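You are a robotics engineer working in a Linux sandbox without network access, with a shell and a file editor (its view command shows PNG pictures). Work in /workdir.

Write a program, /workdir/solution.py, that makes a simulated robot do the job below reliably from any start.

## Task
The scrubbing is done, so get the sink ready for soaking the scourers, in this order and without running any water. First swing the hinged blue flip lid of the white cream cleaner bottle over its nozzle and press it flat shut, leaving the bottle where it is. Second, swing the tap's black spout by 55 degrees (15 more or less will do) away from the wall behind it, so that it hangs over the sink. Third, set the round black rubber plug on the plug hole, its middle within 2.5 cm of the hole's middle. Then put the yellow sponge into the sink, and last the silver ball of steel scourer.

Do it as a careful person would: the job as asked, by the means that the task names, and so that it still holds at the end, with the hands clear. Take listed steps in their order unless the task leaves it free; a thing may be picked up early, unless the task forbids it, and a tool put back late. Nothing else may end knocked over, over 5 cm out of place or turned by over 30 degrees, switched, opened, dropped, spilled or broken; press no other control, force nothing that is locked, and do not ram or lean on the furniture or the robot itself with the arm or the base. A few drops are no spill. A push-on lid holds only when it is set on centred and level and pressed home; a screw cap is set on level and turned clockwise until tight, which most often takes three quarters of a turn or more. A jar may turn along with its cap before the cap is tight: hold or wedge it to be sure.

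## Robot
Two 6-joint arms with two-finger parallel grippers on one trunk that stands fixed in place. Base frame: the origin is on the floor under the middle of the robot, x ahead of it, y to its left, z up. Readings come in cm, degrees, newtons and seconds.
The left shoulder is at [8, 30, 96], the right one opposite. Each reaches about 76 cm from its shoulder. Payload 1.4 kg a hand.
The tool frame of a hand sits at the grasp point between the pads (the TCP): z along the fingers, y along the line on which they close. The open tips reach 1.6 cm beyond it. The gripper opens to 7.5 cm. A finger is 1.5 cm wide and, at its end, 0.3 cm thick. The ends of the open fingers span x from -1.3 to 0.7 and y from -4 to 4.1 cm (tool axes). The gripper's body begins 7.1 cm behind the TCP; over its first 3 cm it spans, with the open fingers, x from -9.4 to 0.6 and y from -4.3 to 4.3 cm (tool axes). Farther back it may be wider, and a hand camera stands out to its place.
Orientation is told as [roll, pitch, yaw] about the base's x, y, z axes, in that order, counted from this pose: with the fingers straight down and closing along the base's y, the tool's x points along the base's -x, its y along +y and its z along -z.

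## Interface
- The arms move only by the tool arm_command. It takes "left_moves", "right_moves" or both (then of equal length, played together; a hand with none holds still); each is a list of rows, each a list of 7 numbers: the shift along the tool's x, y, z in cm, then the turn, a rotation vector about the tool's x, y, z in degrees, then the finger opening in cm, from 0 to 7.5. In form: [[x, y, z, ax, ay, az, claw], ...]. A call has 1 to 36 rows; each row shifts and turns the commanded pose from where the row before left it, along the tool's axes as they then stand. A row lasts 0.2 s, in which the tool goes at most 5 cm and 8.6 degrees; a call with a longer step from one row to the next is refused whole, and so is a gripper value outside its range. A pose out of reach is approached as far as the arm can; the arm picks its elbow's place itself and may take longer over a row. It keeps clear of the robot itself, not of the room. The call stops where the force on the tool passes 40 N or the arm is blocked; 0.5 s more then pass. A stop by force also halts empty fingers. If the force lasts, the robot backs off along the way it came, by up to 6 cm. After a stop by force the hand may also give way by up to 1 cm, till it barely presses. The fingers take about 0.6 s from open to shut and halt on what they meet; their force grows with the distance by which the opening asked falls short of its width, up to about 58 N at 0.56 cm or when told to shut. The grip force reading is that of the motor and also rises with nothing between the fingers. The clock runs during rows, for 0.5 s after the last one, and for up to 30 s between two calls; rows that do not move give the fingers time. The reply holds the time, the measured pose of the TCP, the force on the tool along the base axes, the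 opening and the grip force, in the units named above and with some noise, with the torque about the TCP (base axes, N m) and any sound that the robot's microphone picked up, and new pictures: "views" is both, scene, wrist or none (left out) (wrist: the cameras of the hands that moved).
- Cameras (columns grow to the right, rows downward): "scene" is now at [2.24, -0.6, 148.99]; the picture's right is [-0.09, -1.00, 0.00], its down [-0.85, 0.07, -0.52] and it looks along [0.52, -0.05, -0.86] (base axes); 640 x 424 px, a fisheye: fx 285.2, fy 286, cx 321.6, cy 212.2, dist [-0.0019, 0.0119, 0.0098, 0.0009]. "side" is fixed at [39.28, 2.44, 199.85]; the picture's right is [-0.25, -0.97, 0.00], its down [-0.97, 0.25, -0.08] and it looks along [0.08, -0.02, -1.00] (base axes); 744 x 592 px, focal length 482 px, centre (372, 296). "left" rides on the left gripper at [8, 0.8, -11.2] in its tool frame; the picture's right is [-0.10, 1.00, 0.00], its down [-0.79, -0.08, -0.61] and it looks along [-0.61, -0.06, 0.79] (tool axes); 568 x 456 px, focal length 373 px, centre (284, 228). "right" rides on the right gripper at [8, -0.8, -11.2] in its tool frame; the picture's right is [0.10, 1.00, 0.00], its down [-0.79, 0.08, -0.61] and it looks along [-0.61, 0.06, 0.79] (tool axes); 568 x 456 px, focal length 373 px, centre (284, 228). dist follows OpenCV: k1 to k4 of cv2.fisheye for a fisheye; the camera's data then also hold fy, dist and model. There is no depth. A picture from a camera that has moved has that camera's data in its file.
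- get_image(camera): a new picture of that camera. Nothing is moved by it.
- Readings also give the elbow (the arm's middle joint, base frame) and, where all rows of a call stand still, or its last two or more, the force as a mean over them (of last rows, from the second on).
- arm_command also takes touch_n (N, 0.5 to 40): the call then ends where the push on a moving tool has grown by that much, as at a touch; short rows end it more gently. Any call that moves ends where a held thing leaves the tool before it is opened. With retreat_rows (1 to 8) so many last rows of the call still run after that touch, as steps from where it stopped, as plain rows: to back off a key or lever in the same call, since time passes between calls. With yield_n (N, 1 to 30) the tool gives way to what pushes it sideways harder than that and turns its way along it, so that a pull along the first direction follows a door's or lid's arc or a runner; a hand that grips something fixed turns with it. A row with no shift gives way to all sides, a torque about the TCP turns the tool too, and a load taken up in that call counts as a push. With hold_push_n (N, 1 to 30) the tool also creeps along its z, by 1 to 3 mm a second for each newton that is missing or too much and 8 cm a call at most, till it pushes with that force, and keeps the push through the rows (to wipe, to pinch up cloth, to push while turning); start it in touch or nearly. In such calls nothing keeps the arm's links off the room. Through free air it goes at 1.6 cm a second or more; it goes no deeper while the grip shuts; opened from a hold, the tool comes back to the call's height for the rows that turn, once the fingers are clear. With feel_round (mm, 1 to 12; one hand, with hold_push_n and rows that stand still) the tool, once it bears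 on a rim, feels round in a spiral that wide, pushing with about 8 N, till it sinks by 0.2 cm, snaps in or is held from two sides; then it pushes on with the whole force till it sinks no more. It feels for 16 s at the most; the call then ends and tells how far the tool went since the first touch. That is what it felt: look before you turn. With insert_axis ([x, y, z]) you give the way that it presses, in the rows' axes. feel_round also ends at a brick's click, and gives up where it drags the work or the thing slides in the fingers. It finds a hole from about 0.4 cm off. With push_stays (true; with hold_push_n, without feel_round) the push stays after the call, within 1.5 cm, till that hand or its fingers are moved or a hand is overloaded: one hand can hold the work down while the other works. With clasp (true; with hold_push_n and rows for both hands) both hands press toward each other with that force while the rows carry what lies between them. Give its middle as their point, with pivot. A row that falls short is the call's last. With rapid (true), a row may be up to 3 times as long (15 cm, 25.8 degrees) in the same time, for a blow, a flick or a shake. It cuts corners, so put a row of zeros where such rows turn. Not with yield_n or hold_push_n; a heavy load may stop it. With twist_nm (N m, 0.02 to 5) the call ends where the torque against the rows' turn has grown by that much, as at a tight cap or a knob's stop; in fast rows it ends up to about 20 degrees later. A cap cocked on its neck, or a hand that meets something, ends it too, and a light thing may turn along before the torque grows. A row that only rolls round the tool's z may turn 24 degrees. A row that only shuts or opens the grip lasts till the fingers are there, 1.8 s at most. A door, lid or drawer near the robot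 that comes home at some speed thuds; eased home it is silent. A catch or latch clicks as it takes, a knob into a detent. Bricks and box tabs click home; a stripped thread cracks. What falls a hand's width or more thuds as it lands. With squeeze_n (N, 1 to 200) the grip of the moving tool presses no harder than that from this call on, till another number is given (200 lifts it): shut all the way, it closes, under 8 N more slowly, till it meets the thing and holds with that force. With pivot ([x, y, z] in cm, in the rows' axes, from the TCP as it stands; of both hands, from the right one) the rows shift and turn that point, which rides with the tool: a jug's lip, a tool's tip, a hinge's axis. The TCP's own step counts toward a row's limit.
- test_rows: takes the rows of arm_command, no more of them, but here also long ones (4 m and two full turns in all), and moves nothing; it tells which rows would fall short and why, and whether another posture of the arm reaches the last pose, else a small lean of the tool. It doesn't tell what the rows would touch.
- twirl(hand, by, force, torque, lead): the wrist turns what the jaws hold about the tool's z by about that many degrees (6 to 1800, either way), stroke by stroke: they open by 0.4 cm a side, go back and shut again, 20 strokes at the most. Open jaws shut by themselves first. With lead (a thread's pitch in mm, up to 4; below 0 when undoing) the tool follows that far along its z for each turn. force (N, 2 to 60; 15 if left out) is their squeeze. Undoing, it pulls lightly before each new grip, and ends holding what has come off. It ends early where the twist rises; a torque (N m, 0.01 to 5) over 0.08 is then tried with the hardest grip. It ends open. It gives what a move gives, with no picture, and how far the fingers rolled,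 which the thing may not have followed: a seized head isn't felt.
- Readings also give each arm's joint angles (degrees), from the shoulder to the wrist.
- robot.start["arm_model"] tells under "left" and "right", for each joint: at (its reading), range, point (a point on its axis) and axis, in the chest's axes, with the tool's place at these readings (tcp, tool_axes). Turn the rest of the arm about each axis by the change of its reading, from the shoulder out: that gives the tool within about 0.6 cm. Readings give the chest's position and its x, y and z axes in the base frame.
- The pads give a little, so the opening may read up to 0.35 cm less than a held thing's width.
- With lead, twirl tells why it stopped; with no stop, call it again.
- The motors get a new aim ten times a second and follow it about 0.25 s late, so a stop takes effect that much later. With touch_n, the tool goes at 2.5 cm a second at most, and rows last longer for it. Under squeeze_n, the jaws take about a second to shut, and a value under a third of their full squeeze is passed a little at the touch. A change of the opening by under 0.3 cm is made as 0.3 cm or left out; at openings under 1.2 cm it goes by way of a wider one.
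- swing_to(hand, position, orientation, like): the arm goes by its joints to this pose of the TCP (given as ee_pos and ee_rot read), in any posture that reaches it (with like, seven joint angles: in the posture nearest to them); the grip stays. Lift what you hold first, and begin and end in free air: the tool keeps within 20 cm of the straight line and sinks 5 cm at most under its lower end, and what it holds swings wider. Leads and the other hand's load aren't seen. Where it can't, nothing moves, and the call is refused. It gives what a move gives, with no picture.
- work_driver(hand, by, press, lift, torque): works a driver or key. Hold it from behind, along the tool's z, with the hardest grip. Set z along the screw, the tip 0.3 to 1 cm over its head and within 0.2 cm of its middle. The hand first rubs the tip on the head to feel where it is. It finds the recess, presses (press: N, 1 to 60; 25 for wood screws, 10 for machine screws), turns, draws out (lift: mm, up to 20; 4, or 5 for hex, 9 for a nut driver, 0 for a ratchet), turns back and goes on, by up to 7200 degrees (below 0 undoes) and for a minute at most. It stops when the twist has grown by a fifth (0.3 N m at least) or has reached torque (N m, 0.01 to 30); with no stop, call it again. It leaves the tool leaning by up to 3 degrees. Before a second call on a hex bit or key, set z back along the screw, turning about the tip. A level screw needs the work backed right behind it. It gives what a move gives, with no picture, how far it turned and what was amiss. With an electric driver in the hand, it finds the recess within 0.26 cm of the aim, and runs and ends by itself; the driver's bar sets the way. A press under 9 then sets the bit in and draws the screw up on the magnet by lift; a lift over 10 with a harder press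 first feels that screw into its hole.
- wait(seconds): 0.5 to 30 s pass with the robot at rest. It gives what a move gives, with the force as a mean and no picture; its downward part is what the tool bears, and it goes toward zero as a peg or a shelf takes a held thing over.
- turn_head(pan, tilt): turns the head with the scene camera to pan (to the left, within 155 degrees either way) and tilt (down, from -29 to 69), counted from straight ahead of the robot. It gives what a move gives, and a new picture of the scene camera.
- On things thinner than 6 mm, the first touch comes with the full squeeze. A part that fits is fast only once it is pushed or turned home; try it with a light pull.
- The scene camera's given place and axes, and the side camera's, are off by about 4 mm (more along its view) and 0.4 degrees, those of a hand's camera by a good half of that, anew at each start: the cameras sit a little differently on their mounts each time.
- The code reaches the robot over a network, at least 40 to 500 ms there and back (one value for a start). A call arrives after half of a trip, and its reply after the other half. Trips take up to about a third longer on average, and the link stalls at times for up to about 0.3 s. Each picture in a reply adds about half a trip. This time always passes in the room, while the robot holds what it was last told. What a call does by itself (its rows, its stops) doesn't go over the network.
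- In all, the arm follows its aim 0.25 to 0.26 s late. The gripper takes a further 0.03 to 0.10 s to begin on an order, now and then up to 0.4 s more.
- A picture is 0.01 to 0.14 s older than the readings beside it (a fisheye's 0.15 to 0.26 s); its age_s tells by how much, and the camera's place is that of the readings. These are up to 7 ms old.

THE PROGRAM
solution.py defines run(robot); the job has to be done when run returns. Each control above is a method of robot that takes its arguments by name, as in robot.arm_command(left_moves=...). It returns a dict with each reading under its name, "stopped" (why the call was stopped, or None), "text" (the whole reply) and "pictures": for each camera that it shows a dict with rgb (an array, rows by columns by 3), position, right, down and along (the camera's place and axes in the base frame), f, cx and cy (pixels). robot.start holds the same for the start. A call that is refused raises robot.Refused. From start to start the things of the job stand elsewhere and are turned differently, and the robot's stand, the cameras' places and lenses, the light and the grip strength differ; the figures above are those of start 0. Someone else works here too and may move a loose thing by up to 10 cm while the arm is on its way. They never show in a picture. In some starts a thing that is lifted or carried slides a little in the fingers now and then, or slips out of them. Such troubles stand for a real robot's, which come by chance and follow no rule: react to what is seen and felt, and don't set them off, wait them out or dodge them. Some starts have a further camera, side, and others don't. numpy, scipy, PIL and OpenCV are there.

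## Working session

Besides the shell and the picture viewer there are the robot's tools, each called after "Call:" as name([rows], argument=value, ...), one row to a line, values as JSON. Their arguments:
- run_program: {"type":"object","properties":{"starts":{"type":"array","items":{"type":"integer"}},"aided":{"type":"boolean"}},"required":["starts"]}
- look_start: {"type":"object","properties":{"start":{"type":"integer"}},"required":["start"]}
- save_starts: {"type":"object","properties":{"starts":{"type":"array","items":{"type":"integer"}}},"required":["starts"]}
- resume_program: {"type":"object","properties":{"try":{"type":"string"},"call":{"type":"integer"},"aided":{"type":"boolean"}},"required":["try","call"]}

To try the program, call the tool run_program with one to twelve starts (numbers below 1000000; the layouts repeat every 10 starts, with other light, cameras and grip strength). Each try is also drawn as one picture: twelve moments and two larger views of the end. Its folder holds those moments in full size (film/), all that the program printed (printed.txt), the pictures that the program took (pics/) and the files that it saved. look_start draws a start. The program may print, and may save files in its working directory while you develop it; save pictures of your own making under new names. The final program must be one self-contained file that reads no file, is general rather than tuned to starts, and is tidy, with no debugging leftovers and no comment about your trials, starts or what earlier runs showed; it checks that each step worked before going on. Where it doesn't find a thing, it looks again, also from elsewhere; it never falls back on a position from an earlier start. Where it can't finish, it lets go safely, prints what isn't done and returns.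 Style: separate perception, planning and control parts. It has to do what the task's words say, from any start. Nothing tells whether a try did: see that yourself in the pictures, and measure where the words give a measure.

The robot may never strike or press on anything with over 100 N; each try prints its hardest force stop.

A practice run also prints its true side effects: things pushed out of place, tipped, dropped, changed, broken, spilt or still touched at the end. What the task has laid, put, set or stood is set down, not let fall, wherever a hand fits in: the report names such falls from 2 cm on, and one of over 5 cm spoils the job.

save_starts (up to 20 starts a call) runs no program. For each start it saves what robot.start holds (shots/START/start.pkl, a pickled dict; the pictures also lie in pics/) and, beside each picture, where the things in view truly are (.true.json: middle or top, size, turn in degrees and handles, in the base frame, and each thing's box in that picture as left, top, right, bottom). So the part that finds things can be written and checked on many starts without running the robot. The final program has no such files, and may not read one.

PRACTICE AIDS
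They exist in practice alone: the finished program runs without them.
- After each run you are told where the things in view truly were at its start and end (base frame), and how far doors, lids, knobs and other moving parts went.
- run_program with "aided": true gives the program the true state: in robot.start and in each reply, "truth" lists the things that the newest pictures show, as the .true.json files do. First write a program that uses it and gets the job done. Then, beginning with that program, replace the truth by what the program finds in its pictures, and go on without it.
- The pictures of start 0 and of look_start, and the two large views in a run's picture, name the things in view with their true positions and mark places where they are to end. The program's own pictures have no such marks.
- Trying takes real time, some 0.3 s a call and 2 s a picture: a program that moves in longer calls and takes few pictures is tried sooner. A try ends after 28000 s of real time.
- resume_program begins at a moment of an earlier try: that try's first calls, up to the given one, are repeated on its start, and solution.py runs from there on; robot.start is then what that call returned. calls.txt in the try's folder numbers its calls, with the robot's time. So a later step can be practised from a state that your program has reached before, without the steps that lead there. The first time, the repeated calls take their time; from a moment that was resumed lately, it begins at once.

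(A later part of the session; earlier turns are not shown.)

```bash
cd /workdir && cat src/60_job.py
```

```text
# ======================================================================================
# The job
# ======================================================================================

BOTTLE_TOLERANCE = 1.0
SPOUT_SWING, SPOUT_TOLERANCE = 55.0, 9.0
SPOUT_OVERSWING = 1.05                  # the nozzle trails the hand that carries it
PLUG_TOLERANCE = 1.5
ATTEMPTS = 8


def first_found(find, cameras):
    """What a finder sees in the first picture in which it sees anything, or None."""
    return next((found for found in map(find, cameras) if found is not None), None)


class Job:
    """Each step either ends with a check that it worked, or raises a Mishap and is tried anew."""

    def __init__(self, robot):
        self.hands = {side: Hand(robot, side) for side in ("left", "right")}
        self.arms = [hand.arm for hand in self.hands.values()]
        self.overview = Overview(robot, self.hands.values())
        self.kitchen = None
        self.spout_goal = None
        self.drain_view = None          # a pose of the right hand, and the plug hole as seen from it
        self.drain_seen = None
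        self.lid_shut = False
        self.plug_set = False

    # ---- finding things ----

    def views(self):
        """Pictures from the head and the room, and then from a hand that is held over the unit."""
        yield from self.overview.views()
        hand = self.hands["right"]
        for target in self.kitchen.from_unit([(-6, 0, FLOOR_Z), (-14, 28, COUNTER_Z), (0, 28, COUNTER_Z)]):
            pose = plan_lookout(hand.arm, self.kitchen, target)
            if pose is not None:
                self.travel(hand, pose)
                camera = hand.look()
                yield camera.shrunk(5.0 / camera.pixels_per_cm(target))

    def survey(self):
        """Brings the places of the loose things up to date, as far as the head's camera shows them."""
        camera = next(self.overview.views())
        self.kitchen.bottle = self.kitchen.bottle or find_bottle(camera, self.kitchen)
        found = {name: find(camera, self.kitchen) for name, find in FINDERS.items()}
        self.kitchen.things.update({name: thing for name, thing in found.items() if thing})
        return found

    def locate(self, what, find):
        found = first_found(lambda camera: find(camera, self.kitchen), self.views())
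        if found is None:
            raise Mishap(f"the {what} is in none of the pictures")
        return found

    def locate_thing(self, name):
        self.kitchen.things[name] = self.survey()[name] or self.locate(name, FINDERS[name])
        return self.kitchen.things[name]

    @staticmethod
    def inspect(hand, what, fit, *expected):
        """A close look with the hand's camera at something that should lie before it."""
        found = first_found(lambda _: fit(hand.look(), *expected), range(2))
        if found is None:
            raise Mishap(f"the hand's camera doesn't show the {what} where it was")
        return found

    def find_again(self, hand, thing, span):
        """A thing as the hand's camera has it, provided it is still about where it was."""
        seen = self.inspect(hand, thing.name, FITTERS[thing.name], thing, span)
        if apart(seen.base, thing.base) > 1.3 * span:
            raise Mishap(f"the {thing.name} is no longer where it was")
        return seen

    # ---- getting about ----

    def travel(self, hand, goal, opening=None):
        """Goes to a pose by a clear way; the fingers are set first."""
        if opening is not None and opening != hand.opening:
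            hand.set_fingers(opening)
        load = (hand.load.spheres, (hand.load.name,)) if hand.load else ()
        way = plan_way(hand.arm, self.kitchen, hand.pose, goal, max(hand.gap, 3.0), *load)
        if way is None:
            raise Mishap("there is no clear way for the arm")
        hand.follow(way, 1.8 if hand.load else 2.5)

    def park(self):
        """Takes both hands out of the way; a hand that is hemmed in first draws back."""
        for hand in self.hands.values():
            for _ in range(4):
                if pose_gap(hand.pose, rest_pose(hand.arm)) < 4.0:
                    break
                try:
                    self.travel(hand, rest_pose(hand.arm))
                    hand.true_up()
                except Mishap:
                    hand.follow([backed_off(hand.goal, 2.5, 1.5)], 1.0)

    def let_go(self):
        """After a mishap: lowers a load onto what lies beneath it, and opens the fingers."""
        for hand in self.hands.values():
            if hand.holds_load():
                with suppress(Mishap):
                    hand.lower(free_drop(self.kitchen, hand.load, hand.pose))
                hand.set_fingers(GRIPS[hand.load.name].opening)
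            elif hand.opening == 0.0:
                hand.set_fingers(4.0)
            hand.load = None

    # ---- the steps ----

    def get_ready(self):
        self.kitchen = first_found(find_unit, self.overview.views())
        if self.kitchen is None:
            raise Mishap("the sink is in none of the pictures")
        self.survey()
        self.park()
        self.kitchen = first_found(find_unit, self.overview.views()) or self.kitchen
        self.survey()
        for hand in self.hands.values():
            if not hand.calibrate():
                hand.follow([rest_pose(hand.arm) + [0, 0, 0, 0, 15]])
                hand.calibrate()
        away_from_wall = np.sign(wrap(self.kitchen.yaw + 180.0 - self.kitchen.spout.yaw))
        self.spout_goal = self.kitchen.spout.yaw + SPOUT_SWING * away_from_wall

    def fold_lid(self, hand, bottle, poses):
        """Pushes the lid over in short strokes, and gives way as soon as the bottle goes along."""
        passed = [poses["beside"], poses["behind"]]
        hand.follow(passed, 0.7)
        sweep = poses["sweep"]
        for stroke in ([(poses["behind"] + sweep[0]) / 2], sweep[:2], sweep[2:4], sweep[4:6]):
            hand.follow(stroke, 0.5)
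            seen = fit_bottle(hand.look(), bottle)
            if seen is None or (bottle.top - seen.top) @ heading(bottle.yaw) > BOTTLE_TOLERANCE:
                hand.follow(passed[::-1], 0.5)
                raise Mishap("the bottle's cap doesn't stay in its place")
            self.kitchen.bottle.angle = min(seen.angle, OPEN_LID)
            passed += stroke
        hand.follow(sweep[6:], 0.5)

    def shut_lid(self):
        if self.lid_shut:
            return
        bottle = self.kitchen.bottle = self.locate("cleaner", find_bottle)
        plan = plan_lid(self.arms, self.kitchen)
        if plan is None:
            raise Mishap("the lid is out of reach")
        hand, stance = self.hands[plan[0]], plan[1:]
        self.travel(hand, lid_poses(bottle, *stance)["view"], FULL_OPENING)
        bottle = self.inspect(hand, "cap", fit_bottle, bottle)
        hand.clicked = False
        for depth in (1.2, 1.6, 2.0):
            hand.follow([lid_poses(bottle, *stance)["beside"]], 1.2)
            if bottle.angle > 70.0:
                bottle = self.inspect(hand, "cap", fit_bottle, bottle)
            poses = lid_poses(bottle, *stance)
            self.fold_lid(hand, bottle, poses)
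            while not hand.clicked and hand.goal[2] > poses["sweep"][-1][2] - depth:
                hand.move_by(-0.3 * UP)
            hand.follow([*poses["clear"], poses["view"]], 1.2)
            bottle = self.inspect(hand, "cap", fit_bottle, bottle)
            self.kitchen.bottle.angle = bottle.angle
            self.lid_shut = bottle.angle < 12.0 if hand.clicked else bottle.angle < 3.0 and depth == 2.0
            if self.lid_shut:
                return
        raise Mishap(f"the lid still stands {bottle.angle:.0f} degrees open")

    def spout_error(self):
        self.kitchen.spout = self.locate("spout", find_spout)
        return wrap(self.spout_goal - self.kitchen.spout.yaw)

    def swing_spout(self):
        swing = self.spout_error()
        if abs(swing) < SPOUT_TOLERANCE:
            return
        swing *= SPOUT_OVERSWING
        spout, plan = self.kitchen.spout, plan_spout(self.arms, self.kitchen, swing)
        if plan is None:
            raise Mishap("the spout is out of reach")
        hand, poses = self.hands[plan[0]], spout_poses(spout, swing, *plan[1:])
        self.travel(hand, backed_off(poses[0], 7.0), 6.0)
        for back in (3.5, 0.0):
            error = self.inspect(hand, "nozzle", fit_nozzle, spout) - spout.nozzle(np.mean(NOZZLE_Z))
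            spout = replace(spout, pivot=spout.pivot + error)
            poses = spout_poses(spout, swing, *plan[1:])
            hand.follow([backed_off(poses[0], back)], 0.8)
        hand.set_fingers(0.0, 20)
        try:
            if abs(hand.gap - 2 * NOZZLE_RADIUS) > 0.8:
                raise Mishap("the fingers didn't shut on the nozzle")
            hand.follow(poses[1:], 1.0)
        finally:
            self.kitchen.spout.yaw += wrap(bearing(hand.pose[:3] - spout.pivot) - spout.yaw)
            hand.set_fingers(6.0)
            hand.follow([backed_off(hand.goal, 7.0)], 1.2)
        self.park()
        swing = self.spout_error()
        if abs(swing) >= SPOUT_TOLERANCE:
            raise Mishap(f"the spout is still {abs(swing):.0f} degrees from its goal")

    def pick(self, thing, grasp):
        """Looks anew at each stage of the approach, since the thing may have been moved."""
        hand, grip = self.hands[grasp.side], GRIPS[thing.name]
        self.travel(hand, view_pose(grasp_pose(thing, grasp)), grip.opening)
        thing = self.find_again(hand, thing, 3.0)
        hand.follow([entry_pose(grasp_pose(thing, grasp))], 0.8)
        thing = self.find_again(hand, thing, 1.5)
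        pose = grasp_pose(thing, grasp)
        hand.slide_in(entry_pose(pose), pose)
        self.find_again(hand, thing, 1.5)
        hand.set_fingers(0.0, grip.squeeze)
        hand.load = Load(thing, hand.pose)
        if hand.gap < grip.least_gap:
            raise Mishap(f"the fingers have no firm hold of the {thing.name}")
        hand.follow([shifted(hand.goal, LIFT / 2 * UP), lifted_pose(hand.goal)], 0.8)
        self.check_hold(hand)
        return hand

    @staticmethod
    def check_hold(hand):
        if not hand.holds_load():
            raise Mishap(f"the {hand.load.name} has left the fingers")

    def put(self, hand, spots, error):
        """Sets the load down on one of the spots; `error` is how far off the hand finds them."""
        load = hand.load
        plan = plan_place(hand.arm, self.kitchen, load, spots)
        if plan is None:
            raise Mishap(f"there is no room to set the {load.name} down")
        spot, yaw, tilt = plan
        pose = load.pose_for(spot + error, yaw, tilt)
        self.travel(hand, shifted(pose, LIFT * UP))
        hand.follow([shifted(pose, 1.5 * UP)], 0.7)
        self.check_hold(hand)
        hand.lower(1.7)
        hand.set_fingers(GRIPS[load.name].opening)
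        hand.load = None
        self.kitchen.things[load.name] = Thing(load.name, spot)
        hand.follow([entry_pose(hand.goal), view_pose(hand.goal)], 0.8)

    def transfer(self, thing):
        """Takes a thing to its goal; one that only the left hand reaches is first brought nearer."""
        grasp = plan_transfer(self.arms, self.kitchen, thing)
        if grasp is None:
            raise Mishap(f"the {thing.name} is out of reach")
        hand = self.pick(thing, grasp)
        spots = spots_for(self.kitchen, thing.name, hand.side)
        if hand.side == "left":
            self.put(hand, spots, np.zeros(3))
            raise Mishap(f"the {thing.name} had to be brought nearer to the right hand")
        self.put(hand, spots, self.drain_seen - self.kitchen.drain)

    def sight_drain(self):
        """Finds the plug hole with the right hand's camera, while nothing covers it."""
        hand, drain = self.hands["right"], self.kitchen.drain
        self.drain_view = plan_drain_view(hand.arm, self.kitchen)
        if self.drain_view is None:
            raise Mishap("the plug hole is out of reach")
        self.travel(hand, self.drain_view, FULL_OPENING)
        self.drain_seen = self.inspect(hand, "plug hole", fit_drain, drain)
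        self.park()

    def plug_error(self):
        """How far the plug's middle is from the hole's, both seen from the same pose."""
        hand = self.hands["right"]
        self.travel(hand, self.drain_view, FULL_OPENING)
        return self.inspect(hand, "plug", plug_off_drain, self.drain_seen)

    def set_plug(self):
        if self.drain_seen is None:
            self.sight_drain()
        if self.plug_set and room_around(self.kitchen, "plug", self.kitchen.drain[None])[0] < -3.5:
            return                      # it was checked, and since then something has come to lie over it
        plug = self.locate_thing("plug")
        if self.plug_set and np.linalg.norm(plug.base - self.kitchen.drain) < PLUG_TOLERANCE:
            return
        if not self.plug_set or apart(plug.base, self.kitchen.drain) > 3.0:
            self.plug_set = False
            self.transfer(plug)
            self.plug_set = True
        error = self.plug_error()
        if error > PLUG_TOLERANCE:
            self.plug_set = False
            raise Mishap(f"the plug lies {error:.1f} cm beside the hole")

    def lay_in_sink(self, name):
        thing = self.locate_thing(name)
        if self.kitchen.in_bowl(thing):
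            return
        self.transfer(thing)
        self.park()
        if not self.kitchen.in_bowl(self.locate_thing(name)):
            raise Mishap(f"the {name} lies outside the sink")

    def carry_out(self, step):
        """Tries a step until it works; tells whether it did."""
        for _ in range(ATTEMPTS):
            try:
                if self.kitchen:
                    self.park()
                step()
                return True
            except Mishap as mishap:
                print(f"Starting the step anew: {mishap}")
                self.let_go()
        return False


def run(robot):
    job = Job(robot)
    steps = [("shut the cleaner's lid", job.shut_lid),
             ("swing the spout over the sink", job.swing_spout),
             ("set the plug on the plug hole", job.set_plug),
             ("put the sponge into the sink", partial(job.lay_in_sink, "sponge")),
             ("put the steel scourer into the sink", partial(job.lay_in_sink, "scourer"))]
    left = steps
    if job.carry_out(job.get_ready):
        left = list(dropwhile(lambda step: job.carry_out(step[1]), steps))
        if not left:                    # a second round checks that all still holds, and mends what doesn't
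            left = [step for step in steps if not job.carry_out(step[1])]
        with suppress(Mishap):
            job.park()
    print("Not done: " + "; ".join(words for words, _ in left) if left else "All done.")
```

```bash
cd /workdir && cat src/40_planning.py src/45_plans.py
```

```text
# ======================================================================================
# Planning
# ======================================================================================

WANTED_GAP = 3.5                        # room between the arm and anything else, where it can be had
LEAST_SLACK = 0.9                       # reach that is kept in hand for corrections
FULL_OPENING = 7.5
LIFT = 4.0                              # a thing is raised and lowered straight over this height


class ArmModel:
    """Closed-form kinematics of one arm, and the spheres that cover it."""

    def __init__(self, description, chest, side):
        points = np.array(description["point"]) + chest
        axes = np.array(description["tool_axes"])
        wrist = points[6] + axes[2] * ((points[5] - points[6]) @ axes[2])
        self.side = side
        self.foot = points[0] * [1, 1, 0]
        self.shoulder = np.array([apart(points[1], points[0]), points[1][2]])
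        self.upper = np.linalg.norm(points[3] - points[1])
        self.fore = np.linalg.norm(points[4] - points[3])
        self.link = np.linalg.norm(wrist - points[4])
        self.wrist_in_tool = axes @ (wrist - chest - description["tcp"])
        self.ranges = np.delete(description["range"], 2, axis=0)
        bend = np.arccos((points[3] - points[1]) @ (points[4] - points[3]) / (self.upper * self.fore))
        self.crank = description["at"][3] - np.degrees(bend)

    def facing(self, point):
        return float(bearing(np.asarray(point)[:3] - self.foot))

    def chain(self, poses):
        """The joints' angles; a point on the axis and the axis of the first four; the reach to spare."""
        axes = tool_axes(poses)
        wrist = poses[..., :3] + axes @ self.wrist_in_tool
        swing = bearing(wrist - self.foot)
        out, across = heading(swing), heading(swing + 90.0)
        fingers = axes[..., 2]
        pitch = np.arctan2(np.sum(fingers * out, -1), fingers[..., 2]) % (2 * np.pi)
        link = np.sin(pitch)[..., None] * out + np.cos(pitch)[..., None] * UP
        shoulder, end = self.foot + self.shoulder[0] * out + self.shoulder[1] * UP, wrist - self.link * link
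        span = np.linalg.norm(end - shoulder, axis=-1)

        def corner(a, b, opposite):
            return np.arccos(np.clip((a ** 2 + b ** 2 - opposite ** 2) / (2 * a * b), -1, 1))

        lean = np.arctan2(np.sum((end - shoulder) * out, -1), (end - shoulder)[..., 2])
        lean -= corner(self.upper, span, self.fore)
        bend = np.pi - corner(self.upper, self.fore, span) + np.radians(self.crank)
        nod = np.pi / 2 + np.arcsin(np.clip(np.sum(fingers * across, -1), -1, 1))
        roll = np.pi - np.arccos(np.clip(np.sum(np.cross(link, across) * axes[..., 0], -1), -1, 1))
        angles = np.degrees(np.stack([np.radians(swing), lean, bend, pitch - lean - bend, nod, roll], axis=-1))
        elbow = shoulder + self.upper * (np.sin(lean)[..., None] * out + np.cos(lean)[..., None] * UP)
        return (angles, np.stack([self.foot + 0 * end, shoulder, elbow, end], axis=-2),
                np.stack([UP + 0 * end, across, across, across], axis=-2), self.upper + self.fore - span)

    def slack(self, poses):
        """How far the arm is from full stretch in cm, or from a joint's end in steps of 5 degrees."""
        angles, _, _, spare = self.chain(poses)
        margins = np.minimum(angles - self.ranges[:, 0], self.ranges[:, 1] - angles)
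        return np.minimum(spare, margins[..., 1:].min(axis=-1) / 5.0)

    def cover(self, poses, opening, load):
        """Spheres over hand, arm and load (x, y, z, radius in the tool frame)."""
        rows = [(*self.wrist_in_tool, 4.0), (-4.4, 0, -12.5, 3.6), (2.0, 0, -14, 1.2), (5.0, 0, -13, 1.2),
                (8.6, 0.8 if self.side == "left" else -0.8, -12, 2.0), *load]
        for s in (-1, 1):
            y = s * opening / 2
            rows += [(-0.3, y + 0.2 * s, 0.9, 0.6), (-0.8, y + 0.5 * s, -2, 1.3),
                     (-1.4, y + 1.1 * s, -5, 1.9), (-4.6, y + 1.1 * s, -5.8, 1.9), (-7.8, y + 1.1 * s, -7.0, 2.1),
                     (-2.0, 2.3 * s, -9, 2.7), (-7.0, 2.3 * s, -9, 2.7)]
        rows = np.array(rows, dtype=float)
        hand = poses[..., None, :3] + np.einsum("...ij,kj->...ki", tool_axes(poses), rows[:, :3])
        _, joints, axes, _ = self.chain(poses)
        elbow, end, wrist, across = joints[..., 2:3, :], joints[..., 3:, :], hand[..., :1, :], axes[..., 3:, :]
        share = np.linspace(0.0, 1.0, 6)[:, None]
        forearm = elbow + share * (end - elbow) + np.cross(end - elbow, across) / self.fore * np.array(
            [[0.5], [3.5], [3.5], [2.7], [1.5], [0.0]])
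        motor = wrist + np.cross(wrist - end, across) / self.link * np.array([[4.0], [7.3]])
        radii = np.concatenate([rows[:, 3], [6.0, 5.0, 4.5, 4.2, 4.5, 4.8], [4.2, 4.5]])
        return np.concatenate([hand, forearm, motor], axis=-2), radii


def free_space(kitchen, points, ignore=()):
    """The distance from points to the nearest obstacle."""
    x, y, z = np.moveaxis(kitchen.to_unit(points), -1, 0)
    top = COUNTER_Z + np.clip(y - UNIT_Y[1], 0.0, 2.0)
    q = np.stack([kitchen.past_rim(points) + BOWL_FILLET, FLOOR_Z + BOWL_FILLET - z], axis=-1)
    cavity = BOWL_FILLET - np.linalg.norm(np.maximum(q, 0), axis=-1) - np.minimum(q.max(-1), 0)
    room = np.minimum.reduce([np.maximum.reduce([z - top, UNIT_X[0] - x, cavity]),
                              UNIT_X[1] - x, y - SIDE_WALL_Y])
    for a, b, radius in kitchen.capsules(ignore):
        share = np.clip((points - a) @ (b - a) / ((b - a) @ (b - a)), 0.0, 1.0)
        room = np.minimum(room, np.linalg.norm(points - a - share[..., None] * (b - a), axis=-1) - radius)
    return room


def hazard(arm, kitchen, poses, opening, ignore=(), load=()):
    """A cost for each pose: it grows as room or reach runs out, and is endless where they do."""
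    (centres, radii), slack = arm.cover(poses, opening, load), arm.slack(poses)
    gaps = free_space(kitchen, centres, ignore) - radii
    cost = np.sum(np.maximum(WANTED_GAP - gaps, 0.0) ** 2, axis=-1) / 4
    cost += 5 * np.sum(np.maximum(1.2 - gaps[..., radii > 1.8], 0.0) ** 2, axis=-1)
    cost += 3 * np.maximum(2.2 - slack, 0.0) ** 2
    if load:                            # what slips out should land on the unit, not on the floor
        cost += np.maximum(UNIT_X[0] + 8.0 - kitchen.to_unit(poses[..., :3])[..., 0], 0.0) ** 2 / 4
    return np.where((gaps.min(-1) < -0.3) | (slack < LEAST_SLACK), np.inf, cost)


def plan_way(arm, kitchen, start, goal, opening, load=(), ignore=()):
    """The poses of the cheapest clear way to the goal, or None; where the usual stops give none, more are added."""
    stops = [backed_off(end, back, up) + [0, 0, 0, 0, lean] for end, (back, up, lean) in product((start, goal), (
        (0, 4, 0), (0, 9, 8), (0, 16, 22), (6, 1, 0), (12, 3, 0), (8, 9, 0), (4, 15, 0)))]
    for radius, swing, (z, tilt) in product((27, 36, 45), (-8, 8, 24, 40, 56), ((95, 32), (102, 45), (115, 72))):
        yaw = swing if arm.side == "right" else -swing
        stops.append(pose_at(arm.foot + radius * heading(yaw) + z * UP, yaw, tilt))
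    scatter = np.random.default_rng(0).uniform([-8, -14, 0, -15, -5], [8, 14, 20, 15, 35], (240, 5))
    more = np.linspace(start, goal, len(scatter)) + scatter
    more = more[np.argsort(hazard(arm, kitchen, more, opening, ignore, load))[:80]]
    way_through = partial(cheapest_way, arm, kitchen, opening, load, ignore)
    return way_through(np.array([start, goal, *stops])) or way_through(np.array([start, goal, *stops, *more]))


def cheapest_way(arm, kitchen, opening, load, ignore, nodes):
    """The cheapest chain of straight, clear moves from the first of some poses to the second, or None."""
    usable = np.isfinite(hazard(arm, kitchen, nodes, opening, ignore, load))
    usable[:2] = True
    nodes = nodes[usable]
    first, second = np.triu_indices(len(nodes), 1)
    length = pose_gap(nodes[first], nodes[second])
    first, second, length = (v[length < 30] for v in (first, second, length))
    share = (np.arange(10)[:, None] + 0.5) / 10
    poses = nodes[first][:, None] * (1 - share) + nodes[second][:, None] * share
    cost = hazard(arm, kitchen, poses, opening, ignore, load)
    leaving = (first == 0)[:, None] & (share.T * length[:, None] < 2.5)
    cost[leaving] = np.minimum(cost[leaving], 30.0)
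    graph = np.zeros((len(nodes), len(nodes)))
    graph[first, second] = np.nan_to_num(2.0 + length * (1.0 + cost.mean(-1)), posinf=0.0)
    total, before = dijkstra(graph, directed=False, indices=0, return_predecessors=True)
    if not np.isfinite(total[1]):
        return None
    way, node = [], 1
    while node != 0:
        way.append(nodes[node])
        node = before[node]
    return way[::-1]



def cheapest(options):
    """The plan of the (cost, plan) pair that costs least, or None if none can be done."""
    cost, plan = min(options, key=lambda option: option[0], default=(np.inf, None))
    return plan if np.isfinite(cost) else None


def rest_pose(arm):
    """Folded back and to the side, out of the head camera's view of the sink."""
    yaw = 25.0 if arm.side == "left" else -8.0
    return pose_at(arm.foot + 29 * heading(yaw) + 108 * UP, yaw, 60.0)


def plan_lookout(arm, kitchen, target):
    """A pose from which the hand's camera looks down on a point from afar, or None."""
    poses = np.array([pose_at(target, arm.facing(target) + skew, tilt)
                      for skew, tilt in product((-30, -15, 0, 15, 30), (-15, -5, 5, 15, 25))])
    poses[:, :3] += tool_axes(poses) @ [8.0, 0.0, -24.0]
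    return cheapest(zip(hazard(arm, kitchen, poses, FULL_OPENING) + poses[:, 4] / 5, poses))


def lid_poses(bottle, yaw, tilt):
    """The open fingers take the lid between them; the flat inside of the far one carries it over.

    That finger's lower edge bears on the lid well away from the hinge, where a light push turns it.
    """
    back, across = heading(bottle.yaw), heading(yaw + 90.0)
    to_tcp = 1.1 * UP - np.sign(back @ across) * FULL_OPENING / 2 * across - 0.2 * heading(yaw)
    sweep = [pose_at(bottle.on_lid(2.6, LID_THICKNESS, angle) + to_tcp, yaw, tilt)
             for angle in np.linspace(bottle.angle, 0.0, 9)]
    if bottle.angle > 70.0:
        behind = shifted(sweep[0], (2.0 + abs(back @ heading(yaw))) * back - 0.4 * UP)
    else:
        behind = shifted(sweep[0], 1.5 * back + 2.0 * UP)
    return {"view": backed_off(pose_at(bottle.top + back + 1.5 * UP, yaw, tilt), 7.5),
            "beside": backed_off(behind, 4.5), "behind": behind, "sweep": sweep,
            "clear": [shifted(sweep[-1], 3.0 * UP), backed_off(sweep[-1], 5.5, 3.0)]}


def plan_lid(arms, kitchen):
    """The arm, yaw and tilt with which to shut the lid."""
    options = []
    for arm, side, skew, tilt in product(arms, (-90, 90), range(-45, 46, 5), (75, 82, 89, 96)):
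        yaw = wrap(kitchen.bottle.yaw + side + skew)
        poses = np.vstack(list(lid_poses(kitchen.bottle, yaw, tilt).values()))
        cost = hazard(arm, kitchen, poses, FULL_OPENING, ("lid",)).max() + (skew / 12) ** 2 + abs(tilt - 85) / 10
        options.append((cost + 3 * (arm.side == "left"), (arm.side, yaw, tilt)))
    return cheapest(options)


def spout_poses(spout, swing, yaw, tilt):
    """The hand holds the nozzle and carries it round, turning half as far as the spout."""
    return [backed_off(pose_at(replace(spout, yaw=spout.yaw + turn).nozzle(102.0), yaw + turn / 2, tilt), 0.3)
            for turn in np.linspace(0.0, swing, 8)]


def plan_spout(arms, kitchen, swing):
    """The arm, yaw and tilt with which to swing the spout; its distance is unsure, so a near miss is tried."""
    options = []
    for arm, skew, tilt in product(arms, range(-30, 31, 5), range(86, 105, 3)):
        yaw = arm.facing(kitchen.spout.nozzle(0.0)) + skew
        poses = spout_poses(kitchen.spout, swing, yaw, tilt)
        poses = np.array([backed_off(pose, back) for pose in poses for back in (2.5, 7.0)])
        cost = hazard(arm, kitchen, poses, 5.0, ("spout",)).max() + (skew / 20) ** 2 + abs(tilt - 90) / 10
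        cost += 3 * max(5.0 - arm.slack(poses[0]), 0.0)
        options.append((cost, (arm.side, yaw, tilt)))
    return cheapest(options)


@dataclass
class Grip:
    """How one kind of thing is held."""
    opening: float
    squeeze: float
    height: float                       # of the TCP over the thing's underside
    tilt: float                         # the best one
    least_gap: float                    # of fingers that have a firm hold
    droop: float = 0.0                  # how far it may hang down, per cm from the fingers


GRIPS = {"plug": Grip(opening=5.0, squeeze=25, height=2.6, tilt=30, least_gap=0.5),
         "sponge": Grip(opening=FULL_OPENING, squeeze=8, height=1.8, tilt=38, least_gap=0.0, droop=0.25),
         "scourer": Grip(opening=FULL_OPENING, squeeze=10, height=2.5, tilt=35, least_gap=0.8)}
LAST_SPOT = (1.0, -8.5)                 # in the unit's frame, well clear of the nozzle: kept free for the scourer


@dataclass
class Grasp:
    """The hand that takes a thing, and how it is turned."""
    side: str
    yaw: float
    tilt: float


class Load:
    """A thing in the hand, as it lies there at one pose."""

    def __init__(self, thing, pose):
        self.name, self.tilt = thing.name, pose[4]
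        self.offset = (thing.base - pose[:3]) @ turn_z(pose[3])
        radius, height = SIZES[thing.name]
        ring = thing.base + circle(radius - height / 2, height / 2, 6) - pose[:3]
        ring[:, 2] -= GRIPS[thing.name].droop * np.hypot(ring[:, 0], ring[:, 1])
        self.spheres = [(*centre, height / 2) for centre in ring @ tool_axes(pose)]

    def pose_for(self, spot, yaw, tilt):
        """The hand's pose that brings the thing to rest on a spot."""
        return pose_at(spot - turn_z(yaw) @ self.offset, yaw, tilt)


def sponge_corners(sponge):
    """For each corner of the sponge: where it is, and the heading from it into the sponge."""
    x, y, inward = (np.array(SPONGE_CORNERS) * ([1, -1, -1] if sponge.flipped else 1)).T
    offsets = leaning(np.stack([x, y, 0 * x], axis=-1) @ turn_z(sponge.yaw).T, np.array([sponge.lean]))[0]
    return list(zip(sponge.base + offsets, wrap(sponge.yaw + inward)))


def grasp_pose(thing, grasp):
    """The plug is held by its knob, the scourer round its middle, the sponge by the corner that faces the hand."""
    if thing.name == "sponge":
        tip, inward = min(sponge_corners(thing), key=lambda corner: abs(wrap(corner[1] - grasp.yaw)))
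        point = tip + 2.8 * heading(inward) - 0.5 * heading(grasp.yaw)
    else:
        point = thing.base - 0.3 * heading(grasp.yaw)
    return pose_at(point + GRIPS[thing.name].height * UP, grasp.yaw, grasp.tilt)


def view_pose(pose):
    """From here the hand's camera has a clear sight of what the hand will have at that pose."""
    return backed_off(pose, 6.0, 0.8)


def entry_pose(pose):
    """From here the fingers slide forward round a thing, so that they can't land on top of it."""
    return shifted(pose, 0.7 * UP - 2.8 * heading(pose[3]))


def lifted_pose(pose):
    return shifted(pose, LIFT * UP - 0.8 * heading(pose[3]))


def ranked_grasps(arm, kitchen, thing):
    """The grasps of a thing that this arm can make, the best first."""
    grip, radial = GRIPS[thing.name], arm.facing(thing.base)
    if thing.name == "sponge":
        yaws = [(wrap(inward + skew), (skew / 7) ** 2)
                for (_, inward), skew in product(sponge_corners(thing), range(-28, 29, 7))]
    else:
        yaws = [(radial + skew, 0.0) for skew in range(-105, 106, 15)]
    options = []
    for (yaw, cost), tilt in product(yaws, range(6, 60, 3)):
        grasp = Grasp(arm.side, yaw, tilt)
        pose = grasp_pose(thing, grasp)
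        poses = np.array([view_pose(pose), entry_pose(pose), pose, lifted_pose(pose)])
        if arm.slack(poses).min() >= LEAST_SLACK:
            cost += hazard(arm, kitchen, poses, grip.opening, (thing.name,)).sum()
            options.append((cost + (wrap(yaw - radial) / 35) ** 2 + ((tilt - grip.tilt) / 10) ** 2, grasp))
    return [grasp for cost, grasp in sorted(options, key=lambda option: option[0]) if np.isfinite(cost)]


def room_around(kitchen, name, spots):
    """How far a thing at each spot would be from the other loose things."""
    return np.min([np.linalg.norm(spots - other.base, axis=-1) - SIZES[name][0] - SIZES[other.name][0]
                   for other in kitchen.things.values() if other.name != name] + [np.full(len(spots), 9.0)], axis=0)


def goal_spots(kitchen, name):
    """Where a thing may end: the plug on the plug hole, the others on the bowl's floor."""
    if name == "plug":
        return kitchen.drain[None]
    spots = np.array([(x, y, FLOOR_Z) for x, y in product(np.arange(-7, 10, 2.0), np.arange(-8.5, 9, 2.125))])
    if name == "sponge":
        spots = spots[np.linalg.norm(spots[:, :2] - LAST_SPOT, axis=1) > SIZES[name][0] + SCOURER_RADIUS + 2.0]
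    spots = kitchen.from_unit(spots)
    return spots[kitchen.past_rim(spots) < -SIZES[name][0] - 2.0]


def counter_spots(kitchen, name):
    """Where a thing may be put aside: on the near part of the drainboard, which both arms reach."""
    radius = SIZES[name][0]
    spots = kitchen.from_unit([(x, y, COUNTER_Z) for x, y in product(range(-22, -5, 3), range(22, 44, 3))])
    return spots[(kitchen.past_rim(spots) > radius) & (kitchen.to_unit(spots)[:, 0] > UNIT_X[0] + radius + 2)]


def plan_place(arm, kitchen, load, spots):
    """The best of some spots and the hand's yaw and tilt for setting a load down there, or None."""
    room = room_around(kitchen, load.name, spots)
    options = [(spot, arm.facing(spot) + skew, tilt, 4 * max(3.5 - gap, 0.0) ** 2 + (skew / 30) ** 2)
               for (spot, gap), skew, tilt in product(zip(spots, room), range(-45, 46, 15), range(10, 56, 5))
               if gap > 0.5]
    if not options:
        return None
    poses = np.array([load.pose_for(*option[:3]) for option in options])
    opening = GRIPS[load.name].opening
    costs = (np.array([option[3] for option in options]) + ((poses[:, 4] - load.tilt) / 6) ** 2
             + hazard(arm, kitchen, shifted(poses, 0.3 * UP), opening, (load.name,))
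             + hazard(arm, kitchen, shifted(poses, LIFT * UP), opening, (load.name,), load.spheres)
             + hazard(arm, kitchen, np.array([view_pose(pose) for pose in poses]), opening, (load.name,)))
    return cheapest(zip(costs, (option[:3] for option in options)))


def plan_drain_view(arm, kitchen):
    """A pose for looking at the plug hole, much like the one in which the plug is set on it."""
    stances = list(product(range(-30, 46, 15), range(20, 50, 5)))
    poses = np.array([view_pose(pose_at(kitchen.drain + 2 * UP, arm.facing(kitchen.drain) + skew, tilt))
                      for skew, tilt in stances])
    costs = [((skew - 15) / 30) ** 2 + ((tilt - GRIPS["plug"].tilt) / 6) ** 2 for skew, tilt in stances]
    return cheapest(zip(costs + hazard(arm, kitchen, poses, FULL_OPENING), poses))


def free_drop(kitchen, load, pose):
    """How far a load is above the counter or the bowl's floor."""
    base = pose[:3] + turn_z(pose[3]) @ load.offset
    return max(base[2] - (FLOOR_Z if kitchen.past_rim(base) < 0.0 else COUNTER_Z), 0.0)


def spots_for(kitchen, name, side):
    """The right hand takes a thing to its goal; the left, which doesn't reach into the bowl, brings it nearer."""
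    return goal_spots(kitchen, name) if side == "right" else counter_spots(kitchen, name)


def plan_transfer(arms, kitchen, thing):
    """The best grasp that a hand gets to and with which it can set the thing down again, or None."""
    for arm in sorted(arms, key=lambda arm: arm.side != "right"):
        for grasp in ranked_grasps(arm, kitchen, thing)[:10]:
            pose = grasp_pose(thing, grasp)
            if (plan_way(arm, kitchen, rest_pose(arm), view_pose(pose), GRIPS[thing.name].opening)
                    and plan_place(arm, kitchen, Load(thing, pose), spots_for(kitchen, thing.name, arm.side))):
                return grasp
    return None
```

```bash
cd /workdir && cat src/50_control.py; cat dev/hooks.py dev/fits.py dev/ed.py; ls dev runs | head -150
```

```text
# ======================================================================================
# Control
# ======================================================================================

HEAD_POSES = [(-3, 50), (12, 55), (-22, 55)]        # pan, tilt
JOINT_LAG = np.array([[-0.25, -0.75, -0.5, -0.45],  # degrees by which the first four joints trail,
                      [0.25, 0.55, 0.5, 0.45]])     # going backward and going forward
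ROW_SHIFT, ROW_TURN = 4.8, 8.3                      # the most that a row may ask
EMPTY_GAP = 0.1                                     # shut fingers with nothing between them read less


class Mishap(Exception):
    """A step didn't go as planned; the message tells what was seen or felt."""


class Hand:
    """One arm: turns poses into rows, and follows the readings.

    Friction keeps each soft joint behind its aim, so the aim leads the goal, joint by joint.
    """

    def __init__(self, robot, side):
        self.robot, self.side = robot, side
        self.arm = ArmModel(robot.start["arm_model"][side], np.array(robot.start["chest position"]), side)
        self._read(robot.start)
        self._aim_at_readings()
        self.opening = min(self.gap, FULL_OPENING)
        self.camera_shift = np.zeros(3)
        self.clicked = False
        self.load = None

    def _read(self, reply):
        rotation = Rotation.from_euler("xyz", reply[f"{self.side}_ee_rot"], degrees=True)
        self.axes = rotation.as_matrix() @ FINGERS_DOWN
        yaw = wrap(bearing(self.axes[:, 1]) - 90.0)
        tilt = np.degrees(np.arctan2(self.axes[:, 2] @ heading(yaw), -self.axes[2, 2]))
        self.pose = pose_at(reply[f"{self.side}_ee_pos"], yaw, tilt)
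        self.gap = reply[f"{self.side}_finger_gap"]

    def _aim_at_readings(self):
        self.goal, self.lead = self.pose.copy(), np.zeros(4)
        self.aim = (self.pose[:3].copy(), self.axes.copy())

    def _row_to(self, pose):
        """The row that takes the goal on to a pose."""
        angles, points, axes, _ = self.arm.chain(np.array([self.goal, pose]))
        self.lead = np.clip(self.lead + 8.0 * (angles[1] - angles[0])[:4], *JOINT_LAG)
        turns = np.radians(self.lead)[:, None] * axes[1]
        (place, frame), aim = self.aim, pose[:3] + np.cross(turns, pose[:3] - points[1]).sum(axis=0)
        shift = (aim - place) @ frame
        turn = Rotation.from_matrix(frame.T @ Rotation.from_rotvec(turns.sum(axis=0)).as_matrix() @ tool_axes(pose))
        shift *= ROW_SHIFT / max(np.linalg.norm(shift), ROW_SHIFT)
        turn = turn.as_rotvec(degrees=True) * ROW_TURN / max(np.degrees(turn.magnitude()), ROW_TURN)
        self.goal = pose
        self.aim = place + frame @ shift, frame @ Rotation.from_rotvec(turn, degrees=True).as_matrix()
        return [float(v) for v in (*shift, *turn, self.opening)]

    def _play(self, poses, **options):
        """Sends one row for each pose; gives the reason if the robot ended early."""
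        for first in range(0, len(poses), 36):
            rows, before = [], []
            for pose in poses[first:first + 36]:
                before.append((self.goal, self.lead, self.aim))
                rows.append(self._row_to(pose))
            try:
                reply = self.robot.arm_command(**{f"{self.side}_moves": rows}, **options)
            except self.robot.Refused as refusal:
                self.goal, self.lead, self.aim = before[0]
                return str(refusal)
            self._read(reply)
            self.clicked |= "click" in reply["text"]
            if reply["stopped"]:
                self._aim_at_readings()
                return reply["stopped"]
            last_row = re.search(r"out of reach.*?row (\d+)", reply["text"])
            if last_row:
                self.goal, self.lead, self.aim = before[int(last_row[1]) - 1]
                return "the arm doesn't reach that far" if pose_gap(self.goal, poses[-1]) > 1.5 else None
        return None

    @property
    def shortfall(self):
        """From where the hand is to where it should be."""
        return self.goal[:3] - self.pose[:3]

    @property
    def held_up(self):
        """Whether the hand stays further above its goal than friction alone would keep it."""
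        return self.shortfall[2] < -0.8

    def true_up(self):
        """In free air: takes out the drift that a pose out of reach leaves in the robot's own aim."""
        drift = Rotation.from_matrix(self.axes @ tool_axes(self.goal).T)
        if np.linalg.norm(self.shortfall) > 0.7 or np.degrees(drift.magnitude()) > 2.0:
            self.aim = (self.aim[0] - self.shortfall, drift.as_matrix() @ self.aim[1])
            self._play([self.goal] * 3)

    def holds_load(self):
        """The fingers' gap tells; but they can shut all the way on the soft sponge and still hold it."""
        if self.load is None:
            return False
        return self.gap > EMPTY_GAP or self.load.name == "sponge" and shows_sponge_at(self.look(), self.pose[:3])

    def follow(self, way, step=2.5):
        """Moves through poses, gently at both ends, by at most `step` cm a row."""
        corners = np.array([self.goal, *way])
        done = np.concatenate([[0.0], np.cumsum(pose_gap(corners[:-1], corners[1:]) + 1e-6)])
        count = int(np.ceil(done[-1] / step)) + (2 if done[-1] > step else 0)
        pace = np.minimum(np.minimum(np.arange(1, count + 1), np.arange(count, 0, -1)), 2.5)
        marks = np.cumsum(pace) / pace.sum() * done[-1]
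        poses = np.stack([np.interp(marks, done, column) for column in corners.T], axis=-1)
        for _ in range(5):
            stopped = self._play(poses)
            if not stopped:
                return
            if "held thing" not in stopped or not self._still_holding():
                break
            poses = poses[np.argmin(pose_gap(poses, self.pose)):]
        raise Mishap(stopped)

    def _still_holding(self):
        """A thing that only shifts in the fingers can also stop a move."""
        self._read(self.robot.wait(seconds=1.5))
        return self.holds_load()

    def move_by(self, shift, step=1.0):
        self.follow([shifted(self.goal, shift)], step)

    def slide_in(self, run_up, pose):
        """Comes to a pose from a run-up; where the fingers scrape along, it comes again a little higher."""
        self.follow([run_up, pose], 0.7)
        if self.held_up:
            rise = -self.shortfall[2] * UP
            self.follow([shifted(pose, rise + UP), shifted(run_up, rise), shifted(pose, rise)], 0.7)

    def lower(self, depth):
        """Goes straight down by so much, or till the hand is held up by what lies beneath it."""
        for _ in range(int(np.ceil(depth))):
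            if self.held_up:
                break
            self.move_by(-depth / np.ceil(depth) * UP, 0.5)

    def set_fingers(self, opening, squeeze=200):
        """Opens or shuts the fingers where the hand stands, and waits till they are at rest."""
        self.opening = float(opening)
        for _ in range(4):
            gap, stopped = self.gap, self._play([self.goal] * 3, squeeze_n=squeeze)
            if not stopped and min(abs(self.gap - gap), abs(self.gap - opening)) < 0.15:
                break

    def look(self):
        """A picture of the hand's camera."""
        camera = Camera(self.robot.get_image(camera=self.side)["pictures"][self.side])
        camera.position += self.axes @ self.camera_shift
        camera.hidden = finger_mask(camera, self.pose, self.gap)
        return camera

    def calibrate(self):
        """Finds where the camera sits on the hand, from the open fingers in its picture."""
        self.set_fingers(FULL_OPENING)
        shift = fit_fingers(self.look(), self.pose, self.gap)
        if shift is not None:
            self.camera_shift += shift
        return shift is not None


class Overview:
    """The cameras that see the whole sink: the head's, and the room's where there is one."""

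    def __init__(self, robot, hands):
        self.robot, self.hands, self.head_pose = robot, hands, None

    def _take(self, name):
        camera = Camera(self.robot.get_image(camera=name)["pictures"][name])
        for hand in self.hands:
            camera.hidden |= sphere_mask(camera, *hand.arm.cover(hand.pose, hand.gap, ()))
        return camera

    def views(self):
        """Pictures, one by one, each from another place or direction."""
        for pan, tilt in HEAD_POSES:
            if self.head_pose != (pan, tilt):
                self.robot.turn_head(pan=pan, tilt=tilt)
                self.robot.wait(seconds=0.5)
                self.head_pose = (pan, tilt)
            yield self._take("scene")
        if "side" in self.robot.start["pictures"]:
            yield self._take("side")


# ---------------- development hooks ----------------
import pickle as _pk, sys as _sys
np.set_printoptions(precision=2, suppress=True, linewidth=200)
_D = []; _T = [0.0]; _Q = []; _L = []
import builtins as _b
def _log(*a): _L.append(' '.join(str(x) for x in a))
def print(*a): _log(*a); _b.print(f'[{_T[0]:.0f}]', *a)
_search = search
def search(*a, **k):
    r = _search(*a, **k); _Q.append(round(r[1], 2)); return r
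def _short(r):
    if isinstance(r, Thing): return f"{r.base} yaw {r.yaw:.0f}{' F' if r.flipped else ''}"
    if isinstance(r, Bottle): return f"{r.top} yaw {r.yaw:.0f} angle {r.angle:.1f}"
    if isinstance(r, Spout): return f"{r.pivot} yaw {r.yaw:.1f}"
    if isinstance(r, Kitchen): return f"{r.drain} yaw {r.yaw:.1f} spout {_short(r.spout)}"
    return str(r)
def _wrap(name):
    f = globals()[name]
    def g(*a, **k):
        _Q.clear(); r = f(*a, **k)
        _log(f"  [{_T[0]:.0f}] {name} -> {_short(r)} q={_Q[-2:]}")
        if isinstance(a[0], Camera):
            c = a[0]
            _D.append((name, dict(c.__dict__, rgb=c.rgb.astype(np.uint8)), [_plain(x) for x in a[1:]], _plain(r), _T[0]))
        return r
    globals()[name] = g
    for table in (FINDERS, FITTERS):
        for key in table:
            if table[key] is f: table[key] = g
def _plain(x):
    if isinstance(x, (Thing, Bottle, Spout, Kitchen)): return (type(x).__name__, {k: _plain(v) for k, v in x.__dict__.items()})
    if isinstance(x, dict): return {k: _plain(v) for k, v in x.items()}
    return copy(x)
for _n in "find_unit find_spout find_bottle find_plug find_sponge find_scourer fit_fingers fit_bottle fit_nozzle fit_plug fit_sponge fit_scourer fit_drain plan_lid plan_spout plan_transfer plan_place plan_lookout plan_drain_view shows_sponge_at".split(): _wrap(_n)
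_rd = Hand._read
def _read(self, reply):
    _rd(self, reply); _T[0] = reply['t']
    extra = [l for l in reply.get('text', '').split('\n') if any(w in l.lower() for w in ('sound', 'click', 'thud', 'reach', 'stop'))]
    _log(f"[{reply['t']:.0f}] {self.side} {self.pose} short {self.shortfall if hasattr(self, 'goal') else ''} gap {self.gap} grip {reply[self.side + '_grasp_force']} F {reply[self.side + '_wrist_force']} {reply.get('stopped') or ''} {extra or ''}")
Hand._read = _read
_hl = Hand.holds_load
def _holds(self):
    if self.load and self.load.name == "sponge" and self.gap > EMPTY_GAP: shows_sponge_at(self.look(), self.pose[:3])
    return _hl(self)
Hand.holds_load = _holds
_run = run
def run(robot):
    try: _run(robot)
    finally: _pk.dump(_D, open('fits.pkl', 'wb')); open('log.txt', 'w').write('\n'.join(_L) + '\n')
import sys; sys.path.insert(0,'/workdir/dev')
from data import *
S=lib()
def unplain(x):
    if isinstance(x,tuple) and len(x)==2 and isinstance(x[0],str) and x[0] in('Thing','Bottle','Spout','Kitchen'):
        return getattr(S,x[0])(**{k:unplain(v) for k,v in x[1].items()})
    if isinstance(x,dict): return {k:unplain(v) for k,v in x.items()}
    return x
def fits(pat,*names):
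    for f in sorted(glob.glob(f'/workdir/runs/{pat}/fits.pkl')):
        for name,c,args,r,t in pickle.load(open(f,'rb')):
            if name in names:
                cam=S.Camera.__new__(S.Camera); cam.__dict__.update(c); cam.rgb=cam.rgb.astype(np.float32)
                yield f.split('/')[-2],name,cam,[unplain(a) for a in args],unplain(r),t
def draw(run,name,c,args,f,t,zoom=1):
    im=cv2.resize(c.rgb.astype(np.uint8),None,fx=zoom,fy=zoom,interpolation=cv2.INTER_CUBIC)
    def dots(P,col=(255,0,0)):
        for a in c.project(np.asarray(P)).reshape(-1,2): cv2.circle(im,tuple(int(round((v+.5)*zoom-.5)) for v in a),1,col,-1)
    if f is not None:
        if name.endswith('plug'): dots(f.base+S.circle(2.9,.3)); dots(f.base+S.circle(.92,2.65,10))
        if name.endswith('scourer'): dots(S.ball_rims(c,f.base[None]+[0,0,1.7]))
        if name.endswith('sponge'): [dots(x) for x in S.sponge_patches(c,f,f.lean)]
        if name.endswith('drain'): dots(f+S.circle(3.6))
        if name.endswith('nozzle'): dots(f+S.circle(1.3,-4.25,12)); dots(f+S.circle(1.4,4.25,12))
        if name.endswith('bottle'): [dots(x) for x in S.cap_patches(c,f)]
        if name.endswith('spout'): dots(f.line(19))
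    return im
if __name__=='__main__':
    ims=[]
    for x in fits(sys.argv[1],*sys.argv[2].split(',')):
        lo,hi=(float(v) for v in (sys.argv[3].split(',') if len(sys.argv)>3 else (0,1e9)))
        if lo<=x[5]<=hi: ims.append(label(draw(*x)[:330],f'{x[0]} {x[1]} {x[5]:.0f}'))
    sheet(ims[:20],4,'/workdir/tmp/m.png',0.85)
def sub(p,*pairs):
    p='/workdir/'+p; s=open(p).read()
    for a,b in pairs:
        assert s.count(a)==1,(p,a,s.count(a))
        s=s.replace(a,b)
    open(p,'w').write(s)
def cut(p,a,b,new):
    p='/workdir/'+p; s=open(p).read(); i=s.index(a); j=s.index(b,i)
    open(p,'w').write(s[:i]+new+s[j:])
dev:
arm.py
base.py
c1.py
collect.py
data.py
e1.py
e2.py
e3.py
e4.py
ed.py
f1.py
f2.py
f3.py
f4.py
f5.py
fits.py
g1.py
h1.py
h2.py
hooks.py
kin.py
l1.py
mont.py
p1.py
p2.py
p3.py
p4.py
p5.py
p6.py
p7.py
p8.py
p9.py
r1.py
r2.py
r3.py
r4.py
r5.py
r6.py
s1.py
s2.py
t1.py
t10.py
t11.py
t12.py
t13.py
t14.py
t15.py
t2.py
t3.py
t4.py
t5.py
t6.py
t7.py
t8.py
t9.py
x_drop.py
x_sc.py
x_sp.py

runs:
002_start0
003_start0
004_start0
005_start0
006_start9
007_start1
007_start2
007_start3
007_start4
008_start5
008_start6
008_start7
008_start8
009_start0
009_start3
010_start3
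011_start3
012_start3
012_start5
013_start3
014_start0
014_start3
014_start4
014_start9
015_start1
015_start3
015_start9
016_start1
016_start9
017_start1
017_start2
017_start3
017_start9
018_start100
018_start103
018_start106
018_start109
019_start110
019_start112
019_start113
019_start116
019_start119
020_start110
020_start112
020_start116
021_start112
021_start113
021_start116
022_start121
022_start122
022_start123
022_start124
022_start125
022_start126
022_start127
022_start128
023_start130
023_start132
023_start133
024_start130
024_start132
024_start134
024_start135
024_start137
024_start139
025_start141
025_start142
025_start143
025_start144
025_start145
025_start146
025_start147
025_start148
025_start149
```

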